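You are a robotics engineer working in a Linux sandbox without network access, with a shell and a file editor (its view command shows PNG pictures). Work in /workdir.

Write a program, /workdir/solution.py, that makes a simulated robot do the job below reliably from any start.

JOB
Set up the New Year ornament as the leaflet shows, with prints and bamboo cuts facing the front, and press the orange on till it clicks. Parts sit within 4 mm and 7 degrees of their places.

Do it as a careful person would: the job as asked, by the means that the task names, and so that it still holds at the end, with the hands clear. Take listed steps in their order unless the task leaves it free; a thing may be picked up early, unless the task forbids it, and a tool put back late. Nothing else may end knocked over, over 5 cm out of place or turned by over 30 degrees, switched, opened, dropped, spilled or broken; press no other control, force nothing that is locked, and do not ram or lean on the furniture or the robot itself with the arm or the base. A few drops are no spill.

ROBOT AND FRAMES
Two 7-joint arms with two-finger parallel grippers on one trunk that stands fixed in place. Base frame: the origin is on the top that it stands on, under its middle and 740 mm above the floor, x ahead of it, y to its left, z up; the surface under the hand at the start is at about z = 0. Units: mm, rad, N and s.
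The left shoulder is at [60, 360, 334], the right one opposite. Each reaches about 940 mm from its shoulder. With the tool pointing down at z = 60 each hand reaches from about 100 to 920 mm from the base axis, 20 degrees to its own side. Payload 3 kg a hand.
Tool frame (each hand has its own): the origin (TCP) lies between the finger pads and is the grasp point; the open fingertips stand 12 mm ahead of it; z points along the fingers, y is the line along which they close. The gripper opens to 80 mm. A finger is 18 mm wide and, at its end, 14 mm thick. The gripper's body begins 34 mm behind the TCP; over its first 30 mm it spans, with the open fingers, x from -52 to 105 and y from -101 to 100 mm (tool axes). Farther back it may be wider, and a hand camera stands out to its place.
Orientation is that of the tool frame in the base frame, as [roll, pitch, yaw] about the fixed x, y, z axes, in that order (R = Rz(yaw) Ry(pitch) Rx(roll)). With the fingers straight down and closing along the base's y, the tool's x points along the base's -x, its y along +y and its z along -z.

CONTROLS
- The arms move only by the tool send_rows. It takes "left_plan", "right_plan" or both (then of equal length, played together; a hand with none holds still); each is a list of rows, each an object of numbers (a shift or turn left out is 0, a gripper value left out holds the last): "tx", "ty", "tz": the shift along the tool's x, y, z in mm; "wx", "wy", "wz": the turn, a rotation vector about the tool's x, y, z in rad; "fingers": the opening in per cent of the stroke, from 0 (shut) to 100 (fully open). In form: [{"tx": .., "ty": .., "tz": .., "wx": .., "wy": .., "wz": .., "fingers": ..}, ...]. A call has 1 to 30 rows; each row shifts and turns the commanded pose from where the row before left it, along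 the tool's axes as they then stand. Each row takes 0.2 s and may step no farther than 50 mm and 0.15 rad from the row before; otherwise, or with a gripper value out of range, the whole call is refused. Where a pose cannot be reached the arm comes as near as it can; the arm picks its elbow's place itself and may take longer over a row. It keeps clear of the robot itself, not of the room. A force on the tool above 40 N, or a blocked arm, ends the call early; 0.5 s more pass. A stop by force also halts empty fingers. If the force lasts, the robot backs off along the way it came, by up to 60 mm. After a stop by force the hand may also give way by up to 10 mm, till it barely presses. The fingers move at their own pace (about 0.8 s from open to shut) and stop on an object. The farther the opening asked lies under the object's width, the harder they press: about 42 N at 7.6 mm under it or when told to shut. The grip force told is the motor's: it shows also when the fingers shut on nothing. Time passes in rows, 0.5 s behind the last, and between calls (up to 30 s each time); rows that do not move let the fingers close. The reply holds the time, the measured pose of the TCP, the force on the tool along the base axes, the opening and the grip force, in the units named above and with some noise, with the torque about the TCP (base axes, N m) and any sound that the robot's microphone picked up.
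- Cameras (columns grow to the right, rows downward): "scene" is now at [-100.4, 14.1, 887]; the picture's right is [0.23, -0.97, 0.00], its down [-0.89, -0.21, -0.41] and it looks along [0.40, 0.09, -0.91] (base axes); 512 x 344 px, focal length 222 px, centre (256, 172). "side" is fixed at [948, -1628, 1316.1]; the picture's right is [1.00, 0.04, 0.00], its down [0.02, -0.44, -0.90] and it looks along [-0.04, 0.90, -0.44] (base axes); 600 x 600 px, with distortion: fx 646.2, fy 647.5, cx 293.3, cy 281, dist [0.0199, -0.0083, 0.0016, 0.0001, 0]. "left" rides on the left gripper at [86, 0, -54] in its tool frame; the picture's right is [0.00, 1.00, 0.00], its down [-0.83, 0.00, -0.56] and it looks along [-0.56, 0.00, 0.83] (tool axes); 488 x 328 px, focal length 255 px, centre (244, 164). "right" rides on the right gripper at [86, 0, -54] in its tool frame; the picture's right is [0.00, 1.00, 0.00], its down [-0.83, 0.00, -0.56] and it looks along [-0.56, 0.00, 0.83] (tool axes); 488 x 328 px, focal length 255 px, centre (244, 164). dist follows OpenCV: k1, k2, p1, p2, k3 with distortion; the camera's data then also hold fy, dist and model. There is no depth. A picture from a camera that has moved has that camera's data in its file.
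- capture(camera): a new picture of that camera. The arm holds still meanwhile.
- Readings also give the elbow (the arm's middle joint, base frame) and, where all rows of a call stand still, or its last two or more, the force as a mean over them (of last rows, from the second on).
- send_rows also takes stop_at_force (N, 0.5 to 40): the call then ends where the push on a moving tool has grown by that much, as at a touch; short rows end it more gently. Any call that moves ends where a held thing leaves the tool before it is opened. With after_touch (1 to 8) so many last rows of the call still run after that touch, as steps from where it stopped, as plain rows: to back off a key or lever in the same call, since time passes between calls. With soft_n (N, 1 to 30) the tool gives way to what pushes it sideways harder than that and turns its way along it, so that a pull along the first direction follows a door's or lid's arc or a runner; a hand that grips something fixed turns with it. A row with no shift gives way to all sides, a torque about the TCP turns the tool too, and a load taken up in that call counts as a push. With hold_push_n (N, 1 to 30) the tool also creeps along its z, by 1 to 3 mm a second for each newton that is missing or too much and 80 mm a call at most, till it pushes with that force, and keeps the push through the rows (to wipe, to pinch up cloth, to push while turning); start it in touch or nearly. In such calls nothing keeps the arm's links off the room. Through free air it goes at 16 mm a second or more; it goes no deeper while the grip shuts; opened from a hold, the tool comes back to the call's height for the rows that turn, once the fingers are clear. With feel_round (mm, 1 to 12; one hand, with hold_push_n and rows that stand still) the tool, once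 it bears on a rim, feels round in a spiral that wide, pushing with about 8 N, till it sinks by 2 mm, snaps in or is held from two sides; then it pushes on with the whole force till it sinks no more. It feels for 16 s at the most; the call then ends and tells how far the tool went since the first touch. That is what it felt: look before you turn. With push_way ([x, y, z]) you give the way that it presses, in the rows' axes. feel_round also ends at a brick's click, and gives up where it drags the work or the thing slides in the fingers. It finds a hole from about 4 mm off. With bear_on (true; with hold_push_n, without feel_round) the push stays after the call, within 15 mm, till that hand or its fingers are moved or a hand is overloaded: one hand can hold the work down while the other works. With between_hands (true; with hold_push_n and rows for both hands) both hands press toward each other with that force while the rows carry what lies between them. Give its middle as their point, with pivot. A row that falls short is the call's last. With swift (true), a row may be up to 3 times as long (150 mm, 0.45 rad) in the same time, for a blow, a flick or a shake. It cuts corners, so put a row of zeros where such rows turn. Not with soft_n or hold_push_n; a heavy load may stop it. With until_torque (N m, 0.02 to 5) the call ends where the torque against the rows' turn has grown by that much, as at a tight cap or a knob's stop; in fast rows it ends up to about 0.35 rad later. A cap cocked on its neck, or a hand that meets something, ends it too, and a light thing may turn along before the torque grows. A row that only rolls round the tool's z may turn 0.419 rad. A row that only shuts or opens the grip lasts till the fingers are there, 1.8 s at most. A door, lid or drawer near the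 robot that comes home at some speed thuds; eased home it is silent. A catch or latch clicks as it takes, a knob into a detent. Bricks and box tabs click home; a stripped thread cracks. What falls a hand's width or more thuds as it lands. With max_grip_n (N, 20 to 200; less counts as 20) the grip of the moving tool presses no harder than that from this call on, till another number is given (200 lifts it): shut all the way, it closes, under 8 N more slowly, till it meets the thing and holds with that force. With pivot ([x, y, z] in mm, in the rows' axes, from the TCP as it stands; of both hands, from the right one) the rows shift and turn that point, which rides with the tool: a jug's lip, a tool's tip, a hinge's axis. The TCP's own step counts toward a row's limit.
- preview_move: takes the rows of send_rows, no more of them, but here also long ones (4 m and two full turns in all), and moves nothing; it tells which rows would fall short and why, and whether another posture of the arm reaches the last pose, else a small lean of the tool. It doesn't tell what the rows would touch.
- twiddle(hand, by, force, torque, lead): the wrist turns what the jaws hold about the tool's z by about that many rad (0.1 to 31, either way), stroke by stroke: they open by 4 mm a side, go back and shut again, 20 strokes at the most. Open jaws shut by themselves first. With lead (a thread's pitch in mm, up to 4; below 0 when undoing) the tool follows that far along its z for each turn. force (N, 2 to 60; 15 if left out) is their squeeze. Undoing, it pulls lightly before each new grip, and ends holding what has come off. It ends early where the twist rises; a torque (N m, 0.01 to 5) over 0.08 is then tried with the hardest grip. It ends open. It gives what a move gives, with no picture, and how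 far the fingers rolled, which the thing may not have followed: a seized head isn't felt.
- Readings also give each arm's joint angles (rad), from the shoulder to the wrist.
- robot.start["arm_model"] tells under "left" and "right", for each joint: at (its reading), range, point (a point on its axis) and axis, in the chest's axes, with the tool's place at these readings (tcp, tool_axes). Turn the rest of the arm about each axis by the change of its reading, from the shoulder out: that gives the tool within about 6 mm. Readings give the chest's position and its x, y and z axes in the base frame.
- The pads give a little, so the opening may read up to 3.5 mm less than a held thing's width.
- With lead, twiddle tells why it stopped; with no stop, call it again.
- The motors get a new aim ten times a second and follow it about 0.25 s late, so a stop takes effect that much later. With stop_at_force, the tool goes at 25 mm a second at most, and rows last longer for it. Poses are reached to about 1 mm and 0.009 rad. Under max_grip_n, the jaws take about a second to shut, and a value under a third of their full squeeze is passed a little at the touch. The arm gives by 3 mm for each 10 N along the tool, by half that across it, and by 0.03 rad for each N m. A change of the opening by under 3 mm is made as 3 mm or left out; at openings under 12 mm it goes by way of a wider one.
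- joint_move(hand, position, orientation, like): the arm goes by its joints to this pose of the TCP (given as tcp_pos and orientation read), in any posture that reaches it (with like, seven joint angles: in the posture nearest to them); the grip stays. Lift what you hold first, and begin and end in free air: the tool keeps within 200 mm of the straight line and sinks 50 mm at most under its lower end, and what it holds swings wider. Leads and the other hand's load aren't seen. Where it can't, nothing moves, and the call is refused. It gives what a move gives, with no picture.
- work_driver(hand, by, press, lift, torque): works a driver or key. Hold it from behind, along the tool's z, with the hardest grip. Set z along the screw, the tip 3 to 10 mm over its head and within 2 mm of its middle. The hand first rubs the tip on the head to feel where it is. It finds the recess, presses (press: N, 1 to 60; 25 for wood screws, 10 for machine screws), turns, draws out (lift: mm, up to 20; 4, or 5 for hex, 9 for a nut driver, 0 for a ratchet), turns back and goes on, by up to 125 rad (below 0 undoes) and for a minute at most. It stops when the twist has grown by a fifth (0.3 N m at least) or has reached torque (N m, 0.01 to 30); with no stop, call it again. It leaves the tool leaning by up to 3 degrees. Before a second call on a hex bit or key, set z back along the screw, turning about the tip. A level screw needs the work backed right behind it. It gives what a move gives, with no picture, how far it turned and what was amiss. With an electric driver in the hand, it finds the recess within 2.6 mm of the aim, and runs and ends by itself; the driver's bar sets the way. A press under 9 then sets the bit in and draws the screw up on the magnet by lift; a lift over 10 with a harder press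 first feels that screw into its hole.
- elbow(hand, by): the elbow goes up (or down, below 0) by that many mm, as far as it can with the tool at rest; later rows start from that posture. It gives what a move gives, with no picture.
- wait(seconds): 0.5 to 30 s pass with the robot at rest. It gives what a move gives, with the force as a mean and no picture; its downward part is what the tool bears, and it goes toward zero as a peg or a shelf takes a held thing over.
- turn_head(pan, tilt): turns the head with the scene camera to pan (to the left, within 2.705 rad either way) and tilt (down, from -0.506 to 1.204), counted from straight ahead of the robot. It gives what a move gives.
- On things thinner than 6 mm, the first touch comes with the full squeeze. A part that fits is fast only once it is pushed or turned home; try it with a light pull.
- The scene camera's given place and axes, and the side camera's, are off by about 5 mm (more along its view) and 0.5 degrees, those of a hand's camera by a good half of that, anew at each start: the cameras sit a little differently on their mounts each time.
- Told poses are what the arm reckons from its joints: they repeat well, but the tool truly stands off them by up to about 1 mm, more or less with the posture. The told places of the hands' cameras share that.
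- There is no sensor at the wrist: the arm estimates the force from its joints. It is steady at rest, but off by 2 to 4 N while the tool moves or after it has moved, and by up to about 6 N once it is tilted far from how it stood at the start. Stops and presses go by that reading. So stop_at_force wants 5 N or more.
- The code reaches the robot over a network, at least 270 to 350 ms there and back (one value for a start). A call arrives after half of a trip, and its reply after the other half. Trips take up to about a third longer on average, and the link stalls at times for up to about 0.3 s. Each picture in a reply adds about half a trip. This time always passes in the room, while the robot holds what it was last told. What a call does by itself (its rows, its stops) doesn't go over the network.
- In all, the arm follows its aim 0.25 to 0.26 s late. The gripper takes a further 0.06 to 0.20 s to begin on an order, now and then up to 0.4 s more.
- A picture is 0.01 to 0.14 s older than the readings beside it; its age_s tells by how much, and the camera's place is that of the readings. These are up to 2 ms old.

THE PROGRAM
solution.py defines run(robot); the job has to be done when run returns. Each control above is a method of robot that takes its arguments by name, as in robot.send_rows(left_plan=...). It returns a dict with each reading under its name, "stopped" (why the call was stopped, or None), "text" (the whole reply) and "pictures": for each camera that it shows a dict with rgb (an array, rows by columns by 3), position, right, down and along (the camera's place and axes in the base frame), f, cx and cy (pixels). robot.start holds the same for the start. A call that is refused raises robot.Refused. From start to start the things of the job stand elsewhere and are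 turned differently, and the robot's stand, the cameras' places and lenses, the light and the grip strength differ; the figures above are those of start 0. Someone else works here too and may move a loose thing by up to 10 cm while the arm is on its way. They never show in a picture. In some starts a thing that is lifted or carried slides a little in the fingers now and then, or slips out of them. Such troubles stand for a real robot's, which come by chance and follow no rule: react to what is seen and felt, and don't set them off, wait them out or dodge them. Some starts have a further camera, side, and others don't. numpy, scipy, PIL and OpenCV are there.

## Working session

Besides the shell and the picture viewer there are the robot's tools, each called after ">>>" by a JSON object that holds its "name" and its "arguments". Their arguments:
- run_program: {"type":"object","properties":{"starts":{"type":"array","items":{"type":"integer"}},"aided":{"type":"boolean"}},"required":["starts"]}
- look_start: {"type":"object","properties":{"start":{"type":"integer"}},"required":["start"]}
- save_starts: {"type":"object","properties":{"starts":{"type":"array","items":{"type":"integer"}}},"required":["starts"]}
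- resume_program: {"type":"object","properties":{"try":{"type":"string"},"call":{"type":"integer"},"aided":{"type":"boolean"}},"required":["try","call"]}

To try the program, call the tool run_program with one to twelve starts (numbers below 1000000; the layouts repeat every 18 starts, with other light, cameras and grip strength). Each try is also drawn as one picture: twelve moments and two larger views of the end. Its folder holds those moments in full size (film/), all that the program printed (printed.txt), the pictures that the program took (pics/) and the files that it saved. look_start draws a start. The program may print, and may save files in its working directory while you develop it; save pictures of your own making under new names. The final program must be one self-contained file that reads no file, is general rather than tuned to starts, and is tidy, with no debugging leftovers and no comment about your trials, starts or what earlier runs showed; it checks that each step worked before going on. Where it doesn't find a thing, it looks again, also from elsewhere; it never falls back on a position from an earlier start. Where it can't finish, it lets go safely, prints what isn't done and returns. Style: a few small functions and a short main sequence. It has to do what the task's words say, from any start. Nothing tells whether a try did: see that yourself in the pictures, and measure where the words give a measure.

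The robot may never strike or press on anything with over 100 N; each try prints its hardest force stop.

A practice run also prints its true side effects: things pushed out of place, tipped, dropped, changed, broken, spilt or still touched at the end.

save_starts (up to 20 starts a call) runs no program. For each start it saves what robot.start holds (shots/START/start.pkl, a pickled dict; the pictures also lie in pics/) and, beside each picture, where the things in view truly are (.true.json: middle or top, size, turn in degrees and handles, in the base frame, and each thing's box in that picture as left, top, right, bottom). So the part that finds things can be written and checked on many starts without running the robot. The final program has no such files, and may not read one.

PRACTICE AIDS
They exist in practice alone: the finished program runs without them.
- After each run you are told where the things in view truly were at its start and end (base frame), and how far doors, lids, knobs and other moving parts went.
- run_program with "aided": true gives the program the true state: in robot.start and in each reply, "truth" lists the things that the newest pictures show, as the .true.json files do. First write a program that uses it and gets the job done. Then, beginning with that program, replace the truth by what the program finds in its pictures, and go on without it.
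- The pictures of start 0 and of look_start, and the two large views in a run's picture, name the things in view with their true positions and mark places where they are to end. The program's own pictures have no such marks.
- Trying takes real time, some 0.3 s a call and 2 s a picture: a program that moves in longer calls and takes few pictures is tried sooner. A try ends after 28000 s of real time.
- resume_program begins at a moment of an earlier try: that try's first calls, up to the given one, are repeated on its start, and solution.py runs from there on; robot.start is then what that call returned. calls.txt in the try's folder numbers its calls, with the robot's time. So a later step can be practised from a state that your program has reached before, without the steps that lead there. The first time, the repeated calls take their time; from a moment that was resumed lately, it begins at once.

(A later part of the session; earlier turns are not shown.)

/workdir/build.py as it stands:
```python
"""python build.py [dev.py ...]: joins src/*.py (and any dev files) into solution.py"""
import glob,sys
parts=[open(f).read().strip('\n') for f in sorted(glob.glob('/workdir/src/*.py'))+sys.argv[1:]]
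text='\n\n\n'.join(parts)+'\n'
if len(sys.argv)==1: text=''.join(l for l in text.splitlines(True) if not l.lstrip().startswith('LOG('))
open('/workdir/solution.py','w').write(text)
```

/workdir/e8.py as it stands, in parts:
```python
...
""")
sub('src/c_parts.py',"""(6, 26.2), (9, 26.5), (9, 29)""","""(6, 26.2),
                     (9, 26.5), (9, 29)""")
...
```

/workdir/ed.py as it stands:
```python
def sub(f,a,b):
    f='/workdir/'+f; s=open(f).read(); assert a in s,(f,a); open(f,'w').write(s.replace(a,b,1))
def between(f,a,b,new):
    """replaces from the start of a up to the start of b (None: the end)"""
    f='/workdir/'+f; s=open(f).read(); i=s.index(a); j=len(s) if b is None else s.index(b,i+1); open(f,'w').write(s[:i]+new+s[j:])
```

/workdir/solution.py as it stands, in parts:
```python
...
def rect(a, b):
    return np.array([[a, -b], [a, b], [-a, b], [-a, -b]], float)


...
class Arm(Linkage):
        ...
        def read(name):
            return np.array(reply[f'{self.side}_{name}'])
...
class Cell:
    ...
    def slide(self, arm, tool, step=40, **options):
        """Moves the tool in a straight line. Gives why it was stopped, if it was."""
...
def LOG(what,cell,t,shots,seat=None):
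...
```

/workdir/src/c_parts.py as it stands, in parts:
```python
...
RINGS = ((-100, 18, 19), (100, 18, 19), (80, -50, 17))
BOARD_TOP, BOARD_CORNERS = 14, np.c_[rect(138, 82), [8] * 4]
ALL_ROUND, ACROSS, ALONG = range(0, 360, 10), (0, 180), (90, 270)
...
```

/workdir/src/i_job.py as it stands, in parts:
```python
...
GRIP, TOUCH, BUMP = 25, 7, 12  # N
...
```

```bash
cd /workdir && cat src/i_job.py
```

```text
# ---------------------------------------------------------------- taking and setting a part

GRIP, TOUCH, BUMP = 25, 7, 12  # N
FAST, SLID = np.array([[0.3, 0.4, 0.3, DEG, 0.3 * DEG, DEG], [4, 0.4, 4, DEG, 5 * DEG, DEG]])  # play in the fingers
NUDGES = [(0, 0), (0, 0), (1.3, 0.4), (-1.3, -0.4), (-0.4, 1.3), (0.4, -1.3), (2.6, 0), (-2.6, 0)]


class Seat:
    """A part's place on its base; `depth` is how far it sinks into or onto what holds it there."""

    def __init__(self, thing, base, place, depth):
        self.thing, self.base, self.place, self.depth, self.tries = thing, base, place, depth, 0

    def goal(self):
        front = self.base if self.base.kind.period else self.base.chain()[0]
        return flat(*self.base.world()[:3, 3], yaw_of(front.world())) @ self.place

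    def miss(self):
        """How far the part is beside and above its place, and by how many degrees it is tilted and turned."""
        T, period = inv(self.goal()) @ self.thing.world(), self.thing.kind.period * DEG
        turn = abs((yaw_of(T) + period / 2) % period - period / 2) if period else 0
        return np.array([norm(T[:2, 3]), T[2, 3], np.arccos(min(T[2, 2], 1)) / DEG, turn / DEG])

    def taken(self):
        return (abs(self.miss()) < (3, 2.5, 5.5, 5)).all()

    def accept(self):
        """Takes the part as resting on its base, whatever height and slight tilt the pictures gave."""
        T = self.thing.world()
        axes = T[:3, :3] if self.thing.kind in SLOTS else spin(Z, yaw_of(T))
        self.thing.attach(self.thing.parent, frame(axes, [*T[:2, 3], self.goal()[2, 3]]))


def seize(cell, pick, force):
    """Brings the hand down to a thing, as its camera guides it, and shuts the fingers."""
    arm, thing, shots = pick.arm, pick.thing, []
    if pick.cost == np.inf:
        raise NoWay(f'no hand has room to take the {thing.name}')
    cell.make_way(arm)
    cell.travel(arm, pick.q)
    cell.grip(arm, pick.opening)
    above = apply(thing.world(), thing.shape.corners)[:, 2].max() + 25 - (thing.world() @ pick.hold)[2, 3]
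    on_its_own = leeway(2, 3, 0.7, 0.1) if thing.standing() else leeway(2, 8, tilt=2)
    play = leeway(1, 1, 0.5, 0.5) if thing.parent else on_its_own
    for height in (above, 0, None):
        shots += cell.shoot(arm)
        fit(shots, [thing], cell.things, {thing: play})
        LOG('take', cell, thing, shots[-1:])
        faint = height != 0 or thing.kind is PLAQUE or arm.dazzled() and thing.kind in (LARGE, SMALL)
        if seen(cell, shots[-1:], thing) < (-0.1 if faint else 0.3):
            raise Lost(thing)
        if thing.parent and shifted(cell, shots, thing.chain()[0]):
            raise Lost(thing)
        if height is not None:
            cell.reach(arm, flat(z=height) @ thing.world() @ pick.hold, suspect=thing, stop_at_force=BUMP)
    cell.grip(arm, 0, max_grip_n=force)
    LOG('gripped %s %.1f of %.1f pitch %.0f cost %.0f' % (arm.side, arm.width, pick.width, np.arcsin(pick.hold[2, 0]) / DEG, pick.cost), cell, thing, [])
    if not max((pick.width - 4.5) * thing.standing(), 0.35 * pick.width) < arm.width < pick.width + 3:
        cell.grip(arm, pick.opening)
        raise Lost(thing)


def along_pads(T):
    """What the shut fingers allow of a move in the tool's frame: they centre a part and square it up."""
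    shift, turn = twist(T).reshape(2, 3)
    return pose(shift * (X + Z), turn * Y)


def draw_out(cell, arm):
    """Slides the held part, just off the ground, from under whatever would be in the way of lifting it."""
    spheres = np.vstack([carried(arm.load.world(), balls(0, arm.load.shape.dots[:300])),
                         carried(arm.tool, HAND_BODY), finger_balls(arm.tool, arm.width)])
    distance, heading = grid((0, 12, 24, 36, 50, 70), range(0, 360, 20)).T
    share, height = np.r_[0.2, 0.4, 0.6, 0.8, [1] * 16], np.r_[[2] * 4, np.arange(2, 80, 5)]
    x, y = distance * np.cos(heading * DEG), distance * np.sin(heading * DEG)
    ways = flat(np.outer(x, share), np.outer(y, share), height)
    pinch = np.maximum(2 - clearance(carried(ways, spheres), cell.blocks(), -np.inf, 2), 0).sum(1)
    LOG('draw out %.0f, pinch %.1f -> %.1f' % (distance[np.argmin(pinch + distance / 15)], pinch[0], pinch[np.argmin(pinch + distance / 15)]), cell, None, None)
    cell.reach(arm, flat(z=2) @ arm.aim)
    cell.slide(arm, ways[np.argmin(pinch + distance / 15), 4] @ flat(z=-2) @ arm.aim, step=4, stop_at_force=TOUCH)


def take(cell, pick):
    """Picks a part up."""
    arm, thing = pick.arm, pick.thing
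    seize(cell, pick, GRIP)
    lying = not thing.standing()
    thing.T = along_pads(inv(arm.tool) @ thing.world() @ pick.hold) @ inv(pick.hold)
    thing.parent, arm.slip.T, arm.load, arm.span = arm.slip, np.eye(4), thing, min(pick.width, arm.width + 4.5)
    if lying:
        draw_out(cell, arm)
    cell.rise(arm)


def shove(cell, thing, arm, q, first, last):
    """Pushes a part along the ground with the fingertips."""
    cell.make_way(arm)
    cell.travel(arm, q)
    cell.grip(arm, NEARLY_SHUT)
    LOG('shove %s %s -> %s' % (arm.side, first[:3, 3], last[:3, 3]), cell, thing, [])
    cell.reach(arm, flat(z=40) @ first, stop_at_force=BUMP)
    cell.reach(arm, first, suspect=thing, stop_at_force=BUMP)
    thing.lost = True
    cell.slide(arm, last, step=3, stop_at_force=TOUCH)
    thing.T = flat(*(arm.tool - first)[:2, 3]) @ thing.T
    cell.slide(arm, flat(*unit((first - last)[:3, 3]) * 6) @ arm.aim)
    cell.rise(arm)
    find_again(cell, thing)


def slides(cell, shots, arm):
    """Guesses at how the load may have slid in the fingers. Some parts can roll, and no tilt shows on the orange."""
    thing, up = arm.load, arm.tool[2, :3] * (X + Z)
    tips, rolls = (0.1 if thing.kind is FRUIT else 1), (1 if thing.kind in (TRAY, BAMBOO) else 0.01)
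    across, down, tilt, roll = grid(range(-10, 11), range(-8, 20), (-4, 0, 4), (-12, 0, 12)).T
    moves = frame(spin(Y, tilt * tips * DEG), np.outer(across, np.cross(Y, up)) - np.outer(down, up))
    poses = moves @ thing.T @ flat(yaw=roll * rolls * DEG)
    scores = sum(shot.edge_match(thing, cell.things, arm.slip.world() @ poses) for shot in shots)
    loose = {arm.slip: SLID * [1, 1, 1, 1, tips, 1], thing: leeway(0.01, 5 * rolls, tilt=0.01)}
    return [(T, loose) for T in (thing.T, *peaks(poses, scores, 3, 3, np.pi))]


def watch(cell, arms, seat):
    """Measures the held part against its base. The hand's own camera cannot tell how a sheet has slid."""
    shots, thing, slip = cell.shoot(*arms), seat.thing, arms[0].slip
    slip.T = np.eye(4)
    guesses = slides(cell, shots, arms[0]) if arms[1:] or thing.kind not in SHEETS else []
    best_fit(cell, shots, thing, seat.base, [(thing.T, {slip: FAST}), *guesses])
    thing.T, slip.T = along_pads(slip.T) @ thing.T, slip.T @ inv(along_pads(slip.T))
    LOG('watch', cell, thing, shots, seat)
    return shots


def steer(arm, goal):
    """The tool pose that takes the load to the goal. A slight turn is left out, as it would be less exact."""
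    now = arm.load.world()
    if apart(now, goal)[1] * max(arm.load.shape.radius, 50) < 0.7:
        return frame(arm.aim[:3, :3], arm.tool[:3, 3] + goal[:3, 3] - now[:3, 3])
    return arm.reckoned(goal @ inv(now) @ arm.stance.T)


def bring_watcher(cell, arm, seat):
    """Puts the other hand where it sees the part go in. Gives the arms whose cameras are of use."""
    thing, goal = seat.thing, seat.goal()
    lower = arm.postures(goal @ inv(thing.T))
    lower = arm.rough_balls(lower[np.nan_to_num(norm(lower - arm.q), nan=np.inf).argmin()])
    others = np.vstack([arm.rough_balls(arm.q), np.nan_to_num(lower)])
    own = unit((arm.tool @ arm.mount.T - arm.tool)[:3, 3] * [1, 1, 0])

    def dislike(towards):
        behind = towards @ goal[:3, 1]
        edge_on = np.exp(-(behind / 0.35) ** 2) * (thing.kind in SHEETS)
        return behind * (2 if thing.kind in (BAMBOO, BARREL, *SLOTS) else 0.5) + 3 * (towards @ own) ** 2 + 8 * edge_on
    watcher = cell.aim_camera([cell.other(arm)], goal[:3, 3] + (seat.depth + 8) * Z, (200, 240, 280, 340), (40, 50, 60),
                              dislike, seat.base.chain(), others)
    return [arm, watcher] if watcher else [arm]


def hover(cell, arm, seat):
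    """Carries the part to above its place. Gives the arms that watch it, and the opening to let go with."""
    cell.make_way(arm)
    cell.travel(arm, plan_place(cell, arm, seat.goal())[0])
    shots = watch(cell, [arm], seat)
    if shifted(cell, shots, seat.base.chain()[0]):
        raise Lost(seat.base.chain()[0])
    q, opening = plan_place(cell, arm, seat.goal())
    cell.travel(arm, q)
    return bring_watcher(cell, arm, seat), opening


def line_up(cell, arms, seat, height):
    """Brings the part exactly over its place, so much above what will take it."""
    for _ in range(3):
        cell.reach(arms[0], steer(arms[0], flat(z=seat.depth + height) @ seat.goal()), stop_at_force=BUMP)
        watch(cell, arms, seat)
        if (abs(seat.miss() - [0, seat.depth + height, 0, 0]) < np.array([1.3, 2, 1.5, 1.5]) * height / 4).all():
            return


def press(cell, arm):
    """Pushes down ever harder till it clicks. Gives whether it did."""
    for push in (20, 30, 30):
        if 'snap' not in cell.heard and 'click' not in cell.heard:
            cell.call('send_rows', **{f'{arm.side}_plan': [{}] * 12}, hold_push_n=push, max_grip_n=1.4 * push,
                      push_way=(-arm.tool[2, :3]).tolist())
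            arm.aim = arm.tool
            LOG('pressed %s %s z %.1f' % (arm.force, cell.heard, arm.tool[2, 3]), cell, None, None)
    return 'snap' in cell.heard or 'click' in cell.heard


def insert(cell, arms, seat):
    """Lets the part sink into its place. Where it meets a rim, it is lifted and tried again a little aside."""
    arm = arms[0]
    line_up(cell, arms, seat, 20)
    for nudge in NUDGES:
        line_up(cell, arms, seat, 4)
        tool, cell.heard = steer(arm, seat.goal() @ flat(*nudge, 0.5)), ''
        cell.reach(arm, flat(z=seat.depth + 2.5) @ tool)
        stopped = cell.slide(arm, tool, step=1.3, stop_at_force=TOUCH)
        LOG('inserted %s %s' % (bool(stopped), arm.force), cell, seat.thing, [])
        watch(cell, arms, seat)
        if seat.thing.kind is not FRUIT and seat.taken():
            return
        if seat.thing.kind is FRUIT and seat.miss()[1] < 4.5 and press(cell, arm):
            return seat.thing.attach(arm.slip, seat.goal())
        cell.reach(arm, flat(z=max(seat.depth + 4 - seat.miss()[1], 3)) @ arm.aim, step=5)
    raise Trouble(f'the {seat.thing.name} does not go into its place')


def verify(cell, arms, seat):
    """Checks that a part stays in its place once it is let go. Only the barrel's front tells how it is turned."""
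    shots, thing = cell.shoot(*arms), seat.thing
    sure = measure(cell, shots, thing) > 0.5
    if sure and thing.kind is BARREL:
        if shots := from_front(shots, thing) or from_front(front_view(cell, thing), thing):
            sure = measure(cell, shots, thing) > 0.5 and settle(shots, thing, cell.things) > 0.5
    LOG('verify', cell, thing, shots, seat)
    if not (sure and seat.taken()):
        raise Lost(thing)
    seat.accept()


def put(cell, arm, seat):
    """Sets the held part in its place and lets go."""
    arms, opening = hover(cell, arm, seat)
    insert(cell, arms, seat)
    seat.thing.attach(seat.base)
    arm.load = None
    cell.grip(arm, opening)
    cell.rise(arm)
    verify(cell, arms, seat)


def set_down(cell, arm, T):
    """Lowers the held part onto the table, lets go, and looks where it has come to rest."""
    thing = arm.load
    cell.make_way(arm)
    q, opening = plan_place(cell, arm, T)
    cell.travel(arm, q)
    LOG('set down at %s tilt %.0f' % (T[:3, 3], np.arccos(T[2, 2]) / DEG), cell, thing, [])
    cell.reach(arm, flat(z=24) @ T @ inv(thing.T), stop_at_force=BUMP)
    cell.slide(arm, flat(z=-2) @ T @ inv(thing.T), step=1.3, stop_at_force=TOUCH)
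    thing.attach(None)
    arm.load, thing.lost = None, True
    cell.grip(arm, opening)
    cell.rise(arm)
    find_again(cell, thing)
```

```bash
cd /workdir && cat src/j_main.py; ps aux | grep python | head
```

```text
# ---------------------------------------------------------------- the job

def leaflet_steps(things):
    """The seats, in the order of the leaflet."""
    def the(kind, number=0):
        return [thing for thing in things if thing.kind is kind][number]
    board = the(BOARD)
    return [Seat(the(FOOT), board, flat(0, 0, 14), 7), Seat(the(SCREEN), board, flat(0, 70, 14), 18),
            Seat(the(TRAY), the(FOOT), flat(0, 0, 36.7), 7.5),
            Seat(the(LARGE), the(TRAY), flat(0, -5, 11), 11), Seat(the(FAN), the(TRAY), flat(0, 38, 11), 18),
            Seat(the(SMALL), the(LARGE), flat(0, 0, 25.7), 8),
            Seat(the(FRUIT), the(SMALL), flat(0, 0, 21.2), 8),
            Seat(the(TUB), board, flat(-100, 18, 14), 8), Seat(the(TUB, 1), board, flat(100, 18, 14), 8),
            Seat(the(BAMBOO), the(TUB), flat(0, 0, 5), 29), Seat(the(BAMBOO, 1), the(TUB, 1), flat(0, 0, 5), 29),
            Seat(the(BARREL), board, flat(80, -50, 14), 8), Seat(the(PLAQUE), board, flat(-80, -52, 14), 12)]


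def loose_parts(cell):
    """The parts that stand on the bare table."""
    return [thing for thing in cell.things if not thing.parent and thing.kind not in (BOARD, HOLDER, LEAFLET)]


def slot_seat(cell, thing):
    return Seat(thing, cell.holder, SLOTS[thing.kind], 20)


def lay_down(cell, arm):
    """Sets the held part on a free spot, as upright as the hand can. What cannot stand goes back in its slot."""
    thing, spots = arm.load, free_spots(cell)
    if thing.kind in SHEETS:
        return put(cell, arm, slot_seat(cell, thing))
    pitch, drop = grid(range(-60, 61, 5), (0, 9, 18)).T
    rests = flat(z=drop) @ thing.kind.resting(spin(Y, pitch * DEG) @ (DOWN @ thing.T)[:3, :3])
    tilt = np.arccos(np.clip(rests[:, 2, 2], -1, 1)) / DEG
    for rest, poses in itertools.product(rests[np.argsort(tilt + drop * 20 / (20 + tilt))], spots):
        costs = [ways_to_place(cell, arm, T[None]).cost.min() + DICE.uniform(0, 2) for T in poses @ rest]
        if min(costs) < np.inf:
            return set_down(cell, arm, poses[np.argmin(costs)] @ rest)
    raise NoWay(f'there is no free spot for the {thing.name}')


def persist(cell, step, *arguments, tries=14):
    """Does a step. After a mishap the hands rise, lost things are looked for, and it is tried in another way."""
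    for attempt in range(tries):
        try:
            for arm in cell.arms:
                arm.whim = DICE.normal(0, min(attempt, 3) / 4, 7) * [0.3, 1, 0.3, 1, 1, 1, 1]
                if attempt:
                    cell.rise(arm)
            for thing in cell.things:
                if thing.lost:
                    find_again(cell, thing)
            return step(cell, *arguments)
        except Trouble as trouble:
            LOG('TROUBLE %s' % trouble, cell, None, None)
            if attempt == tries - 1:
                raise
            print(f'Trying again, as {trouble}.')


def move(cell, pick, seat):
    take(cell, pick)
    put(cell, pick.arm, seat)


def set_aside(cell, thing):
    """Stands a loose part on a free spot. Where the hands have no room for it, it is pushed out or a neighbour goes."""
    if (pick := Pick(cell, thing)).cost < np.inf:
        take(cell, pick)
        lay_down(cell, pick.arm)
    elif ways := list(shoves(cell, thing)):
        shove(cell, thing, *min(ways, key=FIRST)[1:])
    else:
        clear_around(cell, thing.world(), thing)


def restand(cell, thing, pick):
    """Stands a part where it can be taken in a way that also suits its seat."""
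    spot = stopover(cell, thing, pick.taking, pick.leaving)
    LOG('aside to %s' % spot[:2, 3], cell, thing, [])
    pick = Pick(cell, thing, spot)
    take(cell, pick)
    set_down(cell, pick.arm, spot)


def clear_around(cell, T, thing):
    """Sets aside the loose part that stands nearest to a pose, save this one."""
    near = [part for part in loose_parts(cell) if part is not thing and apart(part.T, T)[0] < 220]
    for part in sorted(near, key=lambda part: apart(part.T, T)[0] * DICE.uniform(0.8, 1.2)):
        if Pick(cell, part).cost < np.inf:
            return set_aside(cell, part)
    thing.lost = not thing.parent
    raise NoWay(f'no hand has room for the {thing.name}')


def choose(cell, seat):
    """The best pick for a seat. Of two parts that are alike, the handier becomes the seat's."""
    thing = seat.thing
    parts = [thing] if thing.parent else [part for part in loose_parts(cell) if part.kind is thing.kind]
    for part in parts:
        if part.kind in (BAMBOO, BARREL, PLAQUE) and not part.parent:
            study(cell, part)
    pick = min([Pick(cell, part, seat.goal()) for part in parts], key=lambda p: (p.cost, p.taking.cost.min()))
    thing.T, pick.thing.T, pick.thing = pick.thing.T, thing.T, thing
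    return pick


def set_up(cell, seat):
    """Brings a part to its seat. Where no one grasp will do well, it or a neighbour is first stood elsewhere."""
    thing = seat.thing
    if thing.parent is seat.base and seat.taken():
        return seat.accept()
    for arm in cell.arms:
        if arm.load is thing and seat.tries < 2:
            seat.tries += 1
            return put(cell, arm, seat)
        if arm.load:
            lay_down(cell, arm)
    seat.tries = 0
    for turn in range(1, 11):
        detour = np.inf if thing.kind in SLOTS else 14 * turn
        if down := [part for part in loose_parts(cell) if not part.standing() and part.kind not in SHEETS]:
            set_aside(cell, down[0])
        elif (pick := choose(cell, seat)).cost < pick.taking.cost.min() + pick.leaving.cost.min() + detour:
            return move(cell, pick, seat)
        elif pick.leaving.cost.min() == np.inf:
            clear_around(cell, seat.goal(), thing)
        elif pick.taking.cost.min() == np.inf or thing.parent is cell.holder:
            clear_around(cell, thing.world(), thing)
        elif thing.kind in SHEETS:
            move(cell, Pick(cell, thing, slot_seat(cell, thing).goal()), slot_seat(cell, thing))
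        else:
            restand(cell, thing, pick)
    raise NoWay(f'no hand has room for the {thing.name}')


def fewest_ways(cell, T):
    """How many ways the hands would have to set the most awkward part, were the board at this pose."""
    trial, fewest = copy.copy(cell), np.inf
    trial.things = [Thing(thing.kind, T if thing is cell.board else thing.world()) for thing in cell.things]
    seats = leaflet_steps(trial.things)
    for seat in seats:
        seat.thing.attach(seat.base, seat.goal())
    while seats and fewest:
        seat = seats.pop()
        trial.things.remove(seat.thing)
        fewest = min(fewest, np.isfinite(ways_to_leave(trial, seat.thing, seat.goal(), [0]).cost).sum())
    return fewest


def board_shifts(cell):
    """Poses to which the board can be slid, the nearest first, each with the loose parts that are in the way."""
    board, share, options = cell.board, np.linspace(0, 1, 8), []
    rim = balls(4, np.linspace(BOARD_CORNERS, np.roll(BOARD_CORNERS, 1, 0), 16).reshape(-1, 3))
    for distance, heading, turn in grid((25, 44, 80, 110, 140), range(0, 360, 30), (0, -12, 12, -25, 25)):
        way = flat(*np.outer(spin(Z, heading * DEG) @ X * distance, share)) @ board.T @ flat(yaw=share * turn * DEG)
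        swept = carried(way, rim)
        met = [thing for thing in cell.things if thing is not board and nears(swept, thing.blocks())]
        if set(met) <= set(loose_parts(cell)) and not nears(swept, cell.body) and on_table(cell.table, swept[-1]).all():
            options.append((distance + abs(turn) / 2 + 20 * len(met), way[-1], met))
    return [option[1:] for option in sorted(options, key=lambda option: option[0])]


def nears(swept, blocks):
    """Whether moving balls come too near to the blocks, and nearer than they were at first."""
    room = clearance(swept, blocks, -np.inf)
    return room.min() < min(8, room[0])


def slide_board(cell, pick, T):
    """Slides the empty board by its boss."""
    arm, board = pick.arm, cell.board
    seize(cell, pick, 60)
    board.lost = True
    cell.slide(arm, T @ inv(board.T) @ arm.aim, step=6, stop_at_force=25)
    LOG('shift from %s %.0f to %s %.0f force %s' % (board.T[:2, 3], yaw_of(board.T) / DEG, T[:2, 3], yaw_of(T) / DEG, arm.force), cell, None, None)
    board.T = T
    cell.grip(arm, pick.opening)
    cell.rise(arm)


def make_room(cell):
    """Where the board stands so that the hands could hardly fill it, slides it by as little as will do."""
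    most, shift = fewest_ways(cell, cell.board.T), None
    for T, met in board_shifts(cell) if most < 3 else ():
        if most < 5 and (ways := fewest_ways(cell, T)) > most and (pick := Pick(cell, cell.board, T)).cost < np.inf:
            most, shift, in_way = ways, (pick, T), met
    if shift and in_way:
        set_aside(cell, in_way[0])
        make_room(cell)
    elif shift:
        slide_board(cell, *shift)


def withdraw(cell):
    """Empties the hands and parks them."""
    for arm in cell.arms:
        cell.rise(arm)
    for arm in cell.arms:
        if arm.load:
            lay_down(cell, arm)
    for arm in cell.arms:
        cell.make_way(arm)


def run(robot):
    cell, to_do = Cell(robot), None
    try:
        persist(cell, survey, tries=3)
        to_do = leaflet_steps(cell.things)
        persist(cell, make_room, tries=5)
        while to_do:
            persist(cell, set_up, to_do[0])
            to_do.pop(0)
    except Trouble as trouble:
        print(f'Not done, as {trouble}:', ', '.join(seat.thing.name for seat in to_do) if to_do else 'all parts')
    for thing in cell.things:
        thing.lost = False
    try:
        persist(cell, withdraw, tries=4)
    except Trouble as trouble:
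        print(f'The hands are not parked, as {trouble}.')
agent    10037  0.0  0.0   4320  2676 ?        S    06:45   0:00 grep python
```

```bash
cd /workdir && kill 9554; python - <<'E'
from ed import sub
sub('src/c_parts.py', "BOARD_TOP, BOARD_CORNERS = 14, np.c_[rect(138, 82), [8] * 4]", "BOARD_CORNERS = np.c_[rect(138, 82), [8] * 4]")
sub('src/i_job.py', "        stopped = cell.slide(arm, tool, step=1.3, stop_at_force=TOUCH)\n        LOG('inserted %s %s' % (bool(stopped), arm.force), cell, seat.thing, [])", "        cell.slide(arm, tool, step=1.3, stop_at_force=TOUCH)\n        LOG('inserted %s' % arm.force, cell, seat.thing, [])")
E
python build.py && grep -n "LOG\|open(\|pickle\|truth\|imwrite\|\.save" solution.py; python -c "import ast;ast.parse(open('/workdir/solution.py').read())"; python -m pyflakes solution.py 2>/dev/null; wc -l solution.py; awk 'length>120' solution.py | wc -l; sed -n 1,110p solution.py
```

```text
2038 solution.py
0
"""Sets up the New Year ornament.

Every thing is known as a small mesh. The hands' cameras find the meshes by colour and fit them by their
edges. One hand carries a part while the other hand's camera watches it go into its place.
Lengths are in mm and angles in rad; a pose is a 4 x 4 matrix, and the front of a thing is its -y.
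"""
import collections
import copy
import functools
import itertools
import operator

import cv2
import numpy as np
from scipy.spatial import ConvexHull
from scipy.spatial.transform import Rotation

DEG = np.pi / 180
X, Y, Z = np.eye(3)
DICE = np.random.default_rng(0)


class Trouble(Exception):
    """A step did not work out."""


class NoWay(Trouble):
    """An arm cannot get there."""


class Lost(Trouble):
    """A thing has to be looked for again."""

    def __init__(self, thing):
        super().__init__(f'the {thing.name} is not where it was')
        thing.lost = True


# ---------------------------------------------------------------- poses

def frame(axes, origin):
    """Poses from rotation matrices and origins."""
    T = np.zeros(np.broadcast_shapes(np.shape(axes)[:-2], np.shape(origin)[:-1]) + (4, 4))
    T[..., :3, :3], T[..., :3, 3], T[..., 3, 3] = axes, origin, 1
    return T


def spin(axis, angle):
    """Rotation matrices about a unit axis."""
    K, angle = np.cross(np.eye(3), axis), np.asarray(angle)[..., None, None]
    return np.eye(3) + np.sin(angle) * K + (1 - np.cos(angle)) * (K @ K)


def pose(shift=(0, 0, 0), turn=(0, 0, 0)):
    return frame(Rotation.from_rotvec(turn).as_matrix(), shift)


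def flat(x=0, y=0, z=0, yaw=0):
    return frame(spin(Z, yaw), np.stack(np.broadcast_arrays(x, y, z), -1))


def inv(T):
    axes = np.swapaxes(T[..., :3, :3], -1, -2)
    return frame(axes, -(axes @ T[..., :3, 3:])[..., 0])


def apply(T, points):
    """The points (or one point) as carried by each pose."""
    if np.ndim(points) == 1:
        return T[..., :3, :3] @ points + T[..., :3, 3]
    return points @ np.swapaxes(T[..., :3, :3], -1, -2) + T[..., None, :3, 3]


def twist(T):
    """Shift and rotation vector of a pose."""
    return np.r_[T[:3, 3], Rotation.from_matrix(T[:3, :3]).as_rotvec()]


def apart(A, B):
    """Distance and angle between two poses."""
    return norm(twist(inv(A) @ B).reshape(2, 3))


def yaw_of(T):
    return np.arctan2(T[1, 0] - T[0, 1], T[0, 0] + T[1, 1])


def dot(a, b):
    return np.einsum('...k,...k->...', a, b)


def norm(v):
    return np.sqrt(dot(v, v))


def unit(v):
    return v / np.maximum(norm(v), 1e-9)[..., None]


def grid(*values):
    """All combinations of the values, a row each."""
    return np.array(list(itertools.product(*values)), float)


# ---------------------------------------------------------------- meshes and blocks

def circle(r, n=32):
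    a = np.arange(n) * 2 * np.pi / n
    return r * np.c_[np.cos(a), np.sin(a)]
```

```bash
cd /workdir && cp -r src old/src_038 && cp solution.py old/solution_038.py
```

```text
(no output)
```

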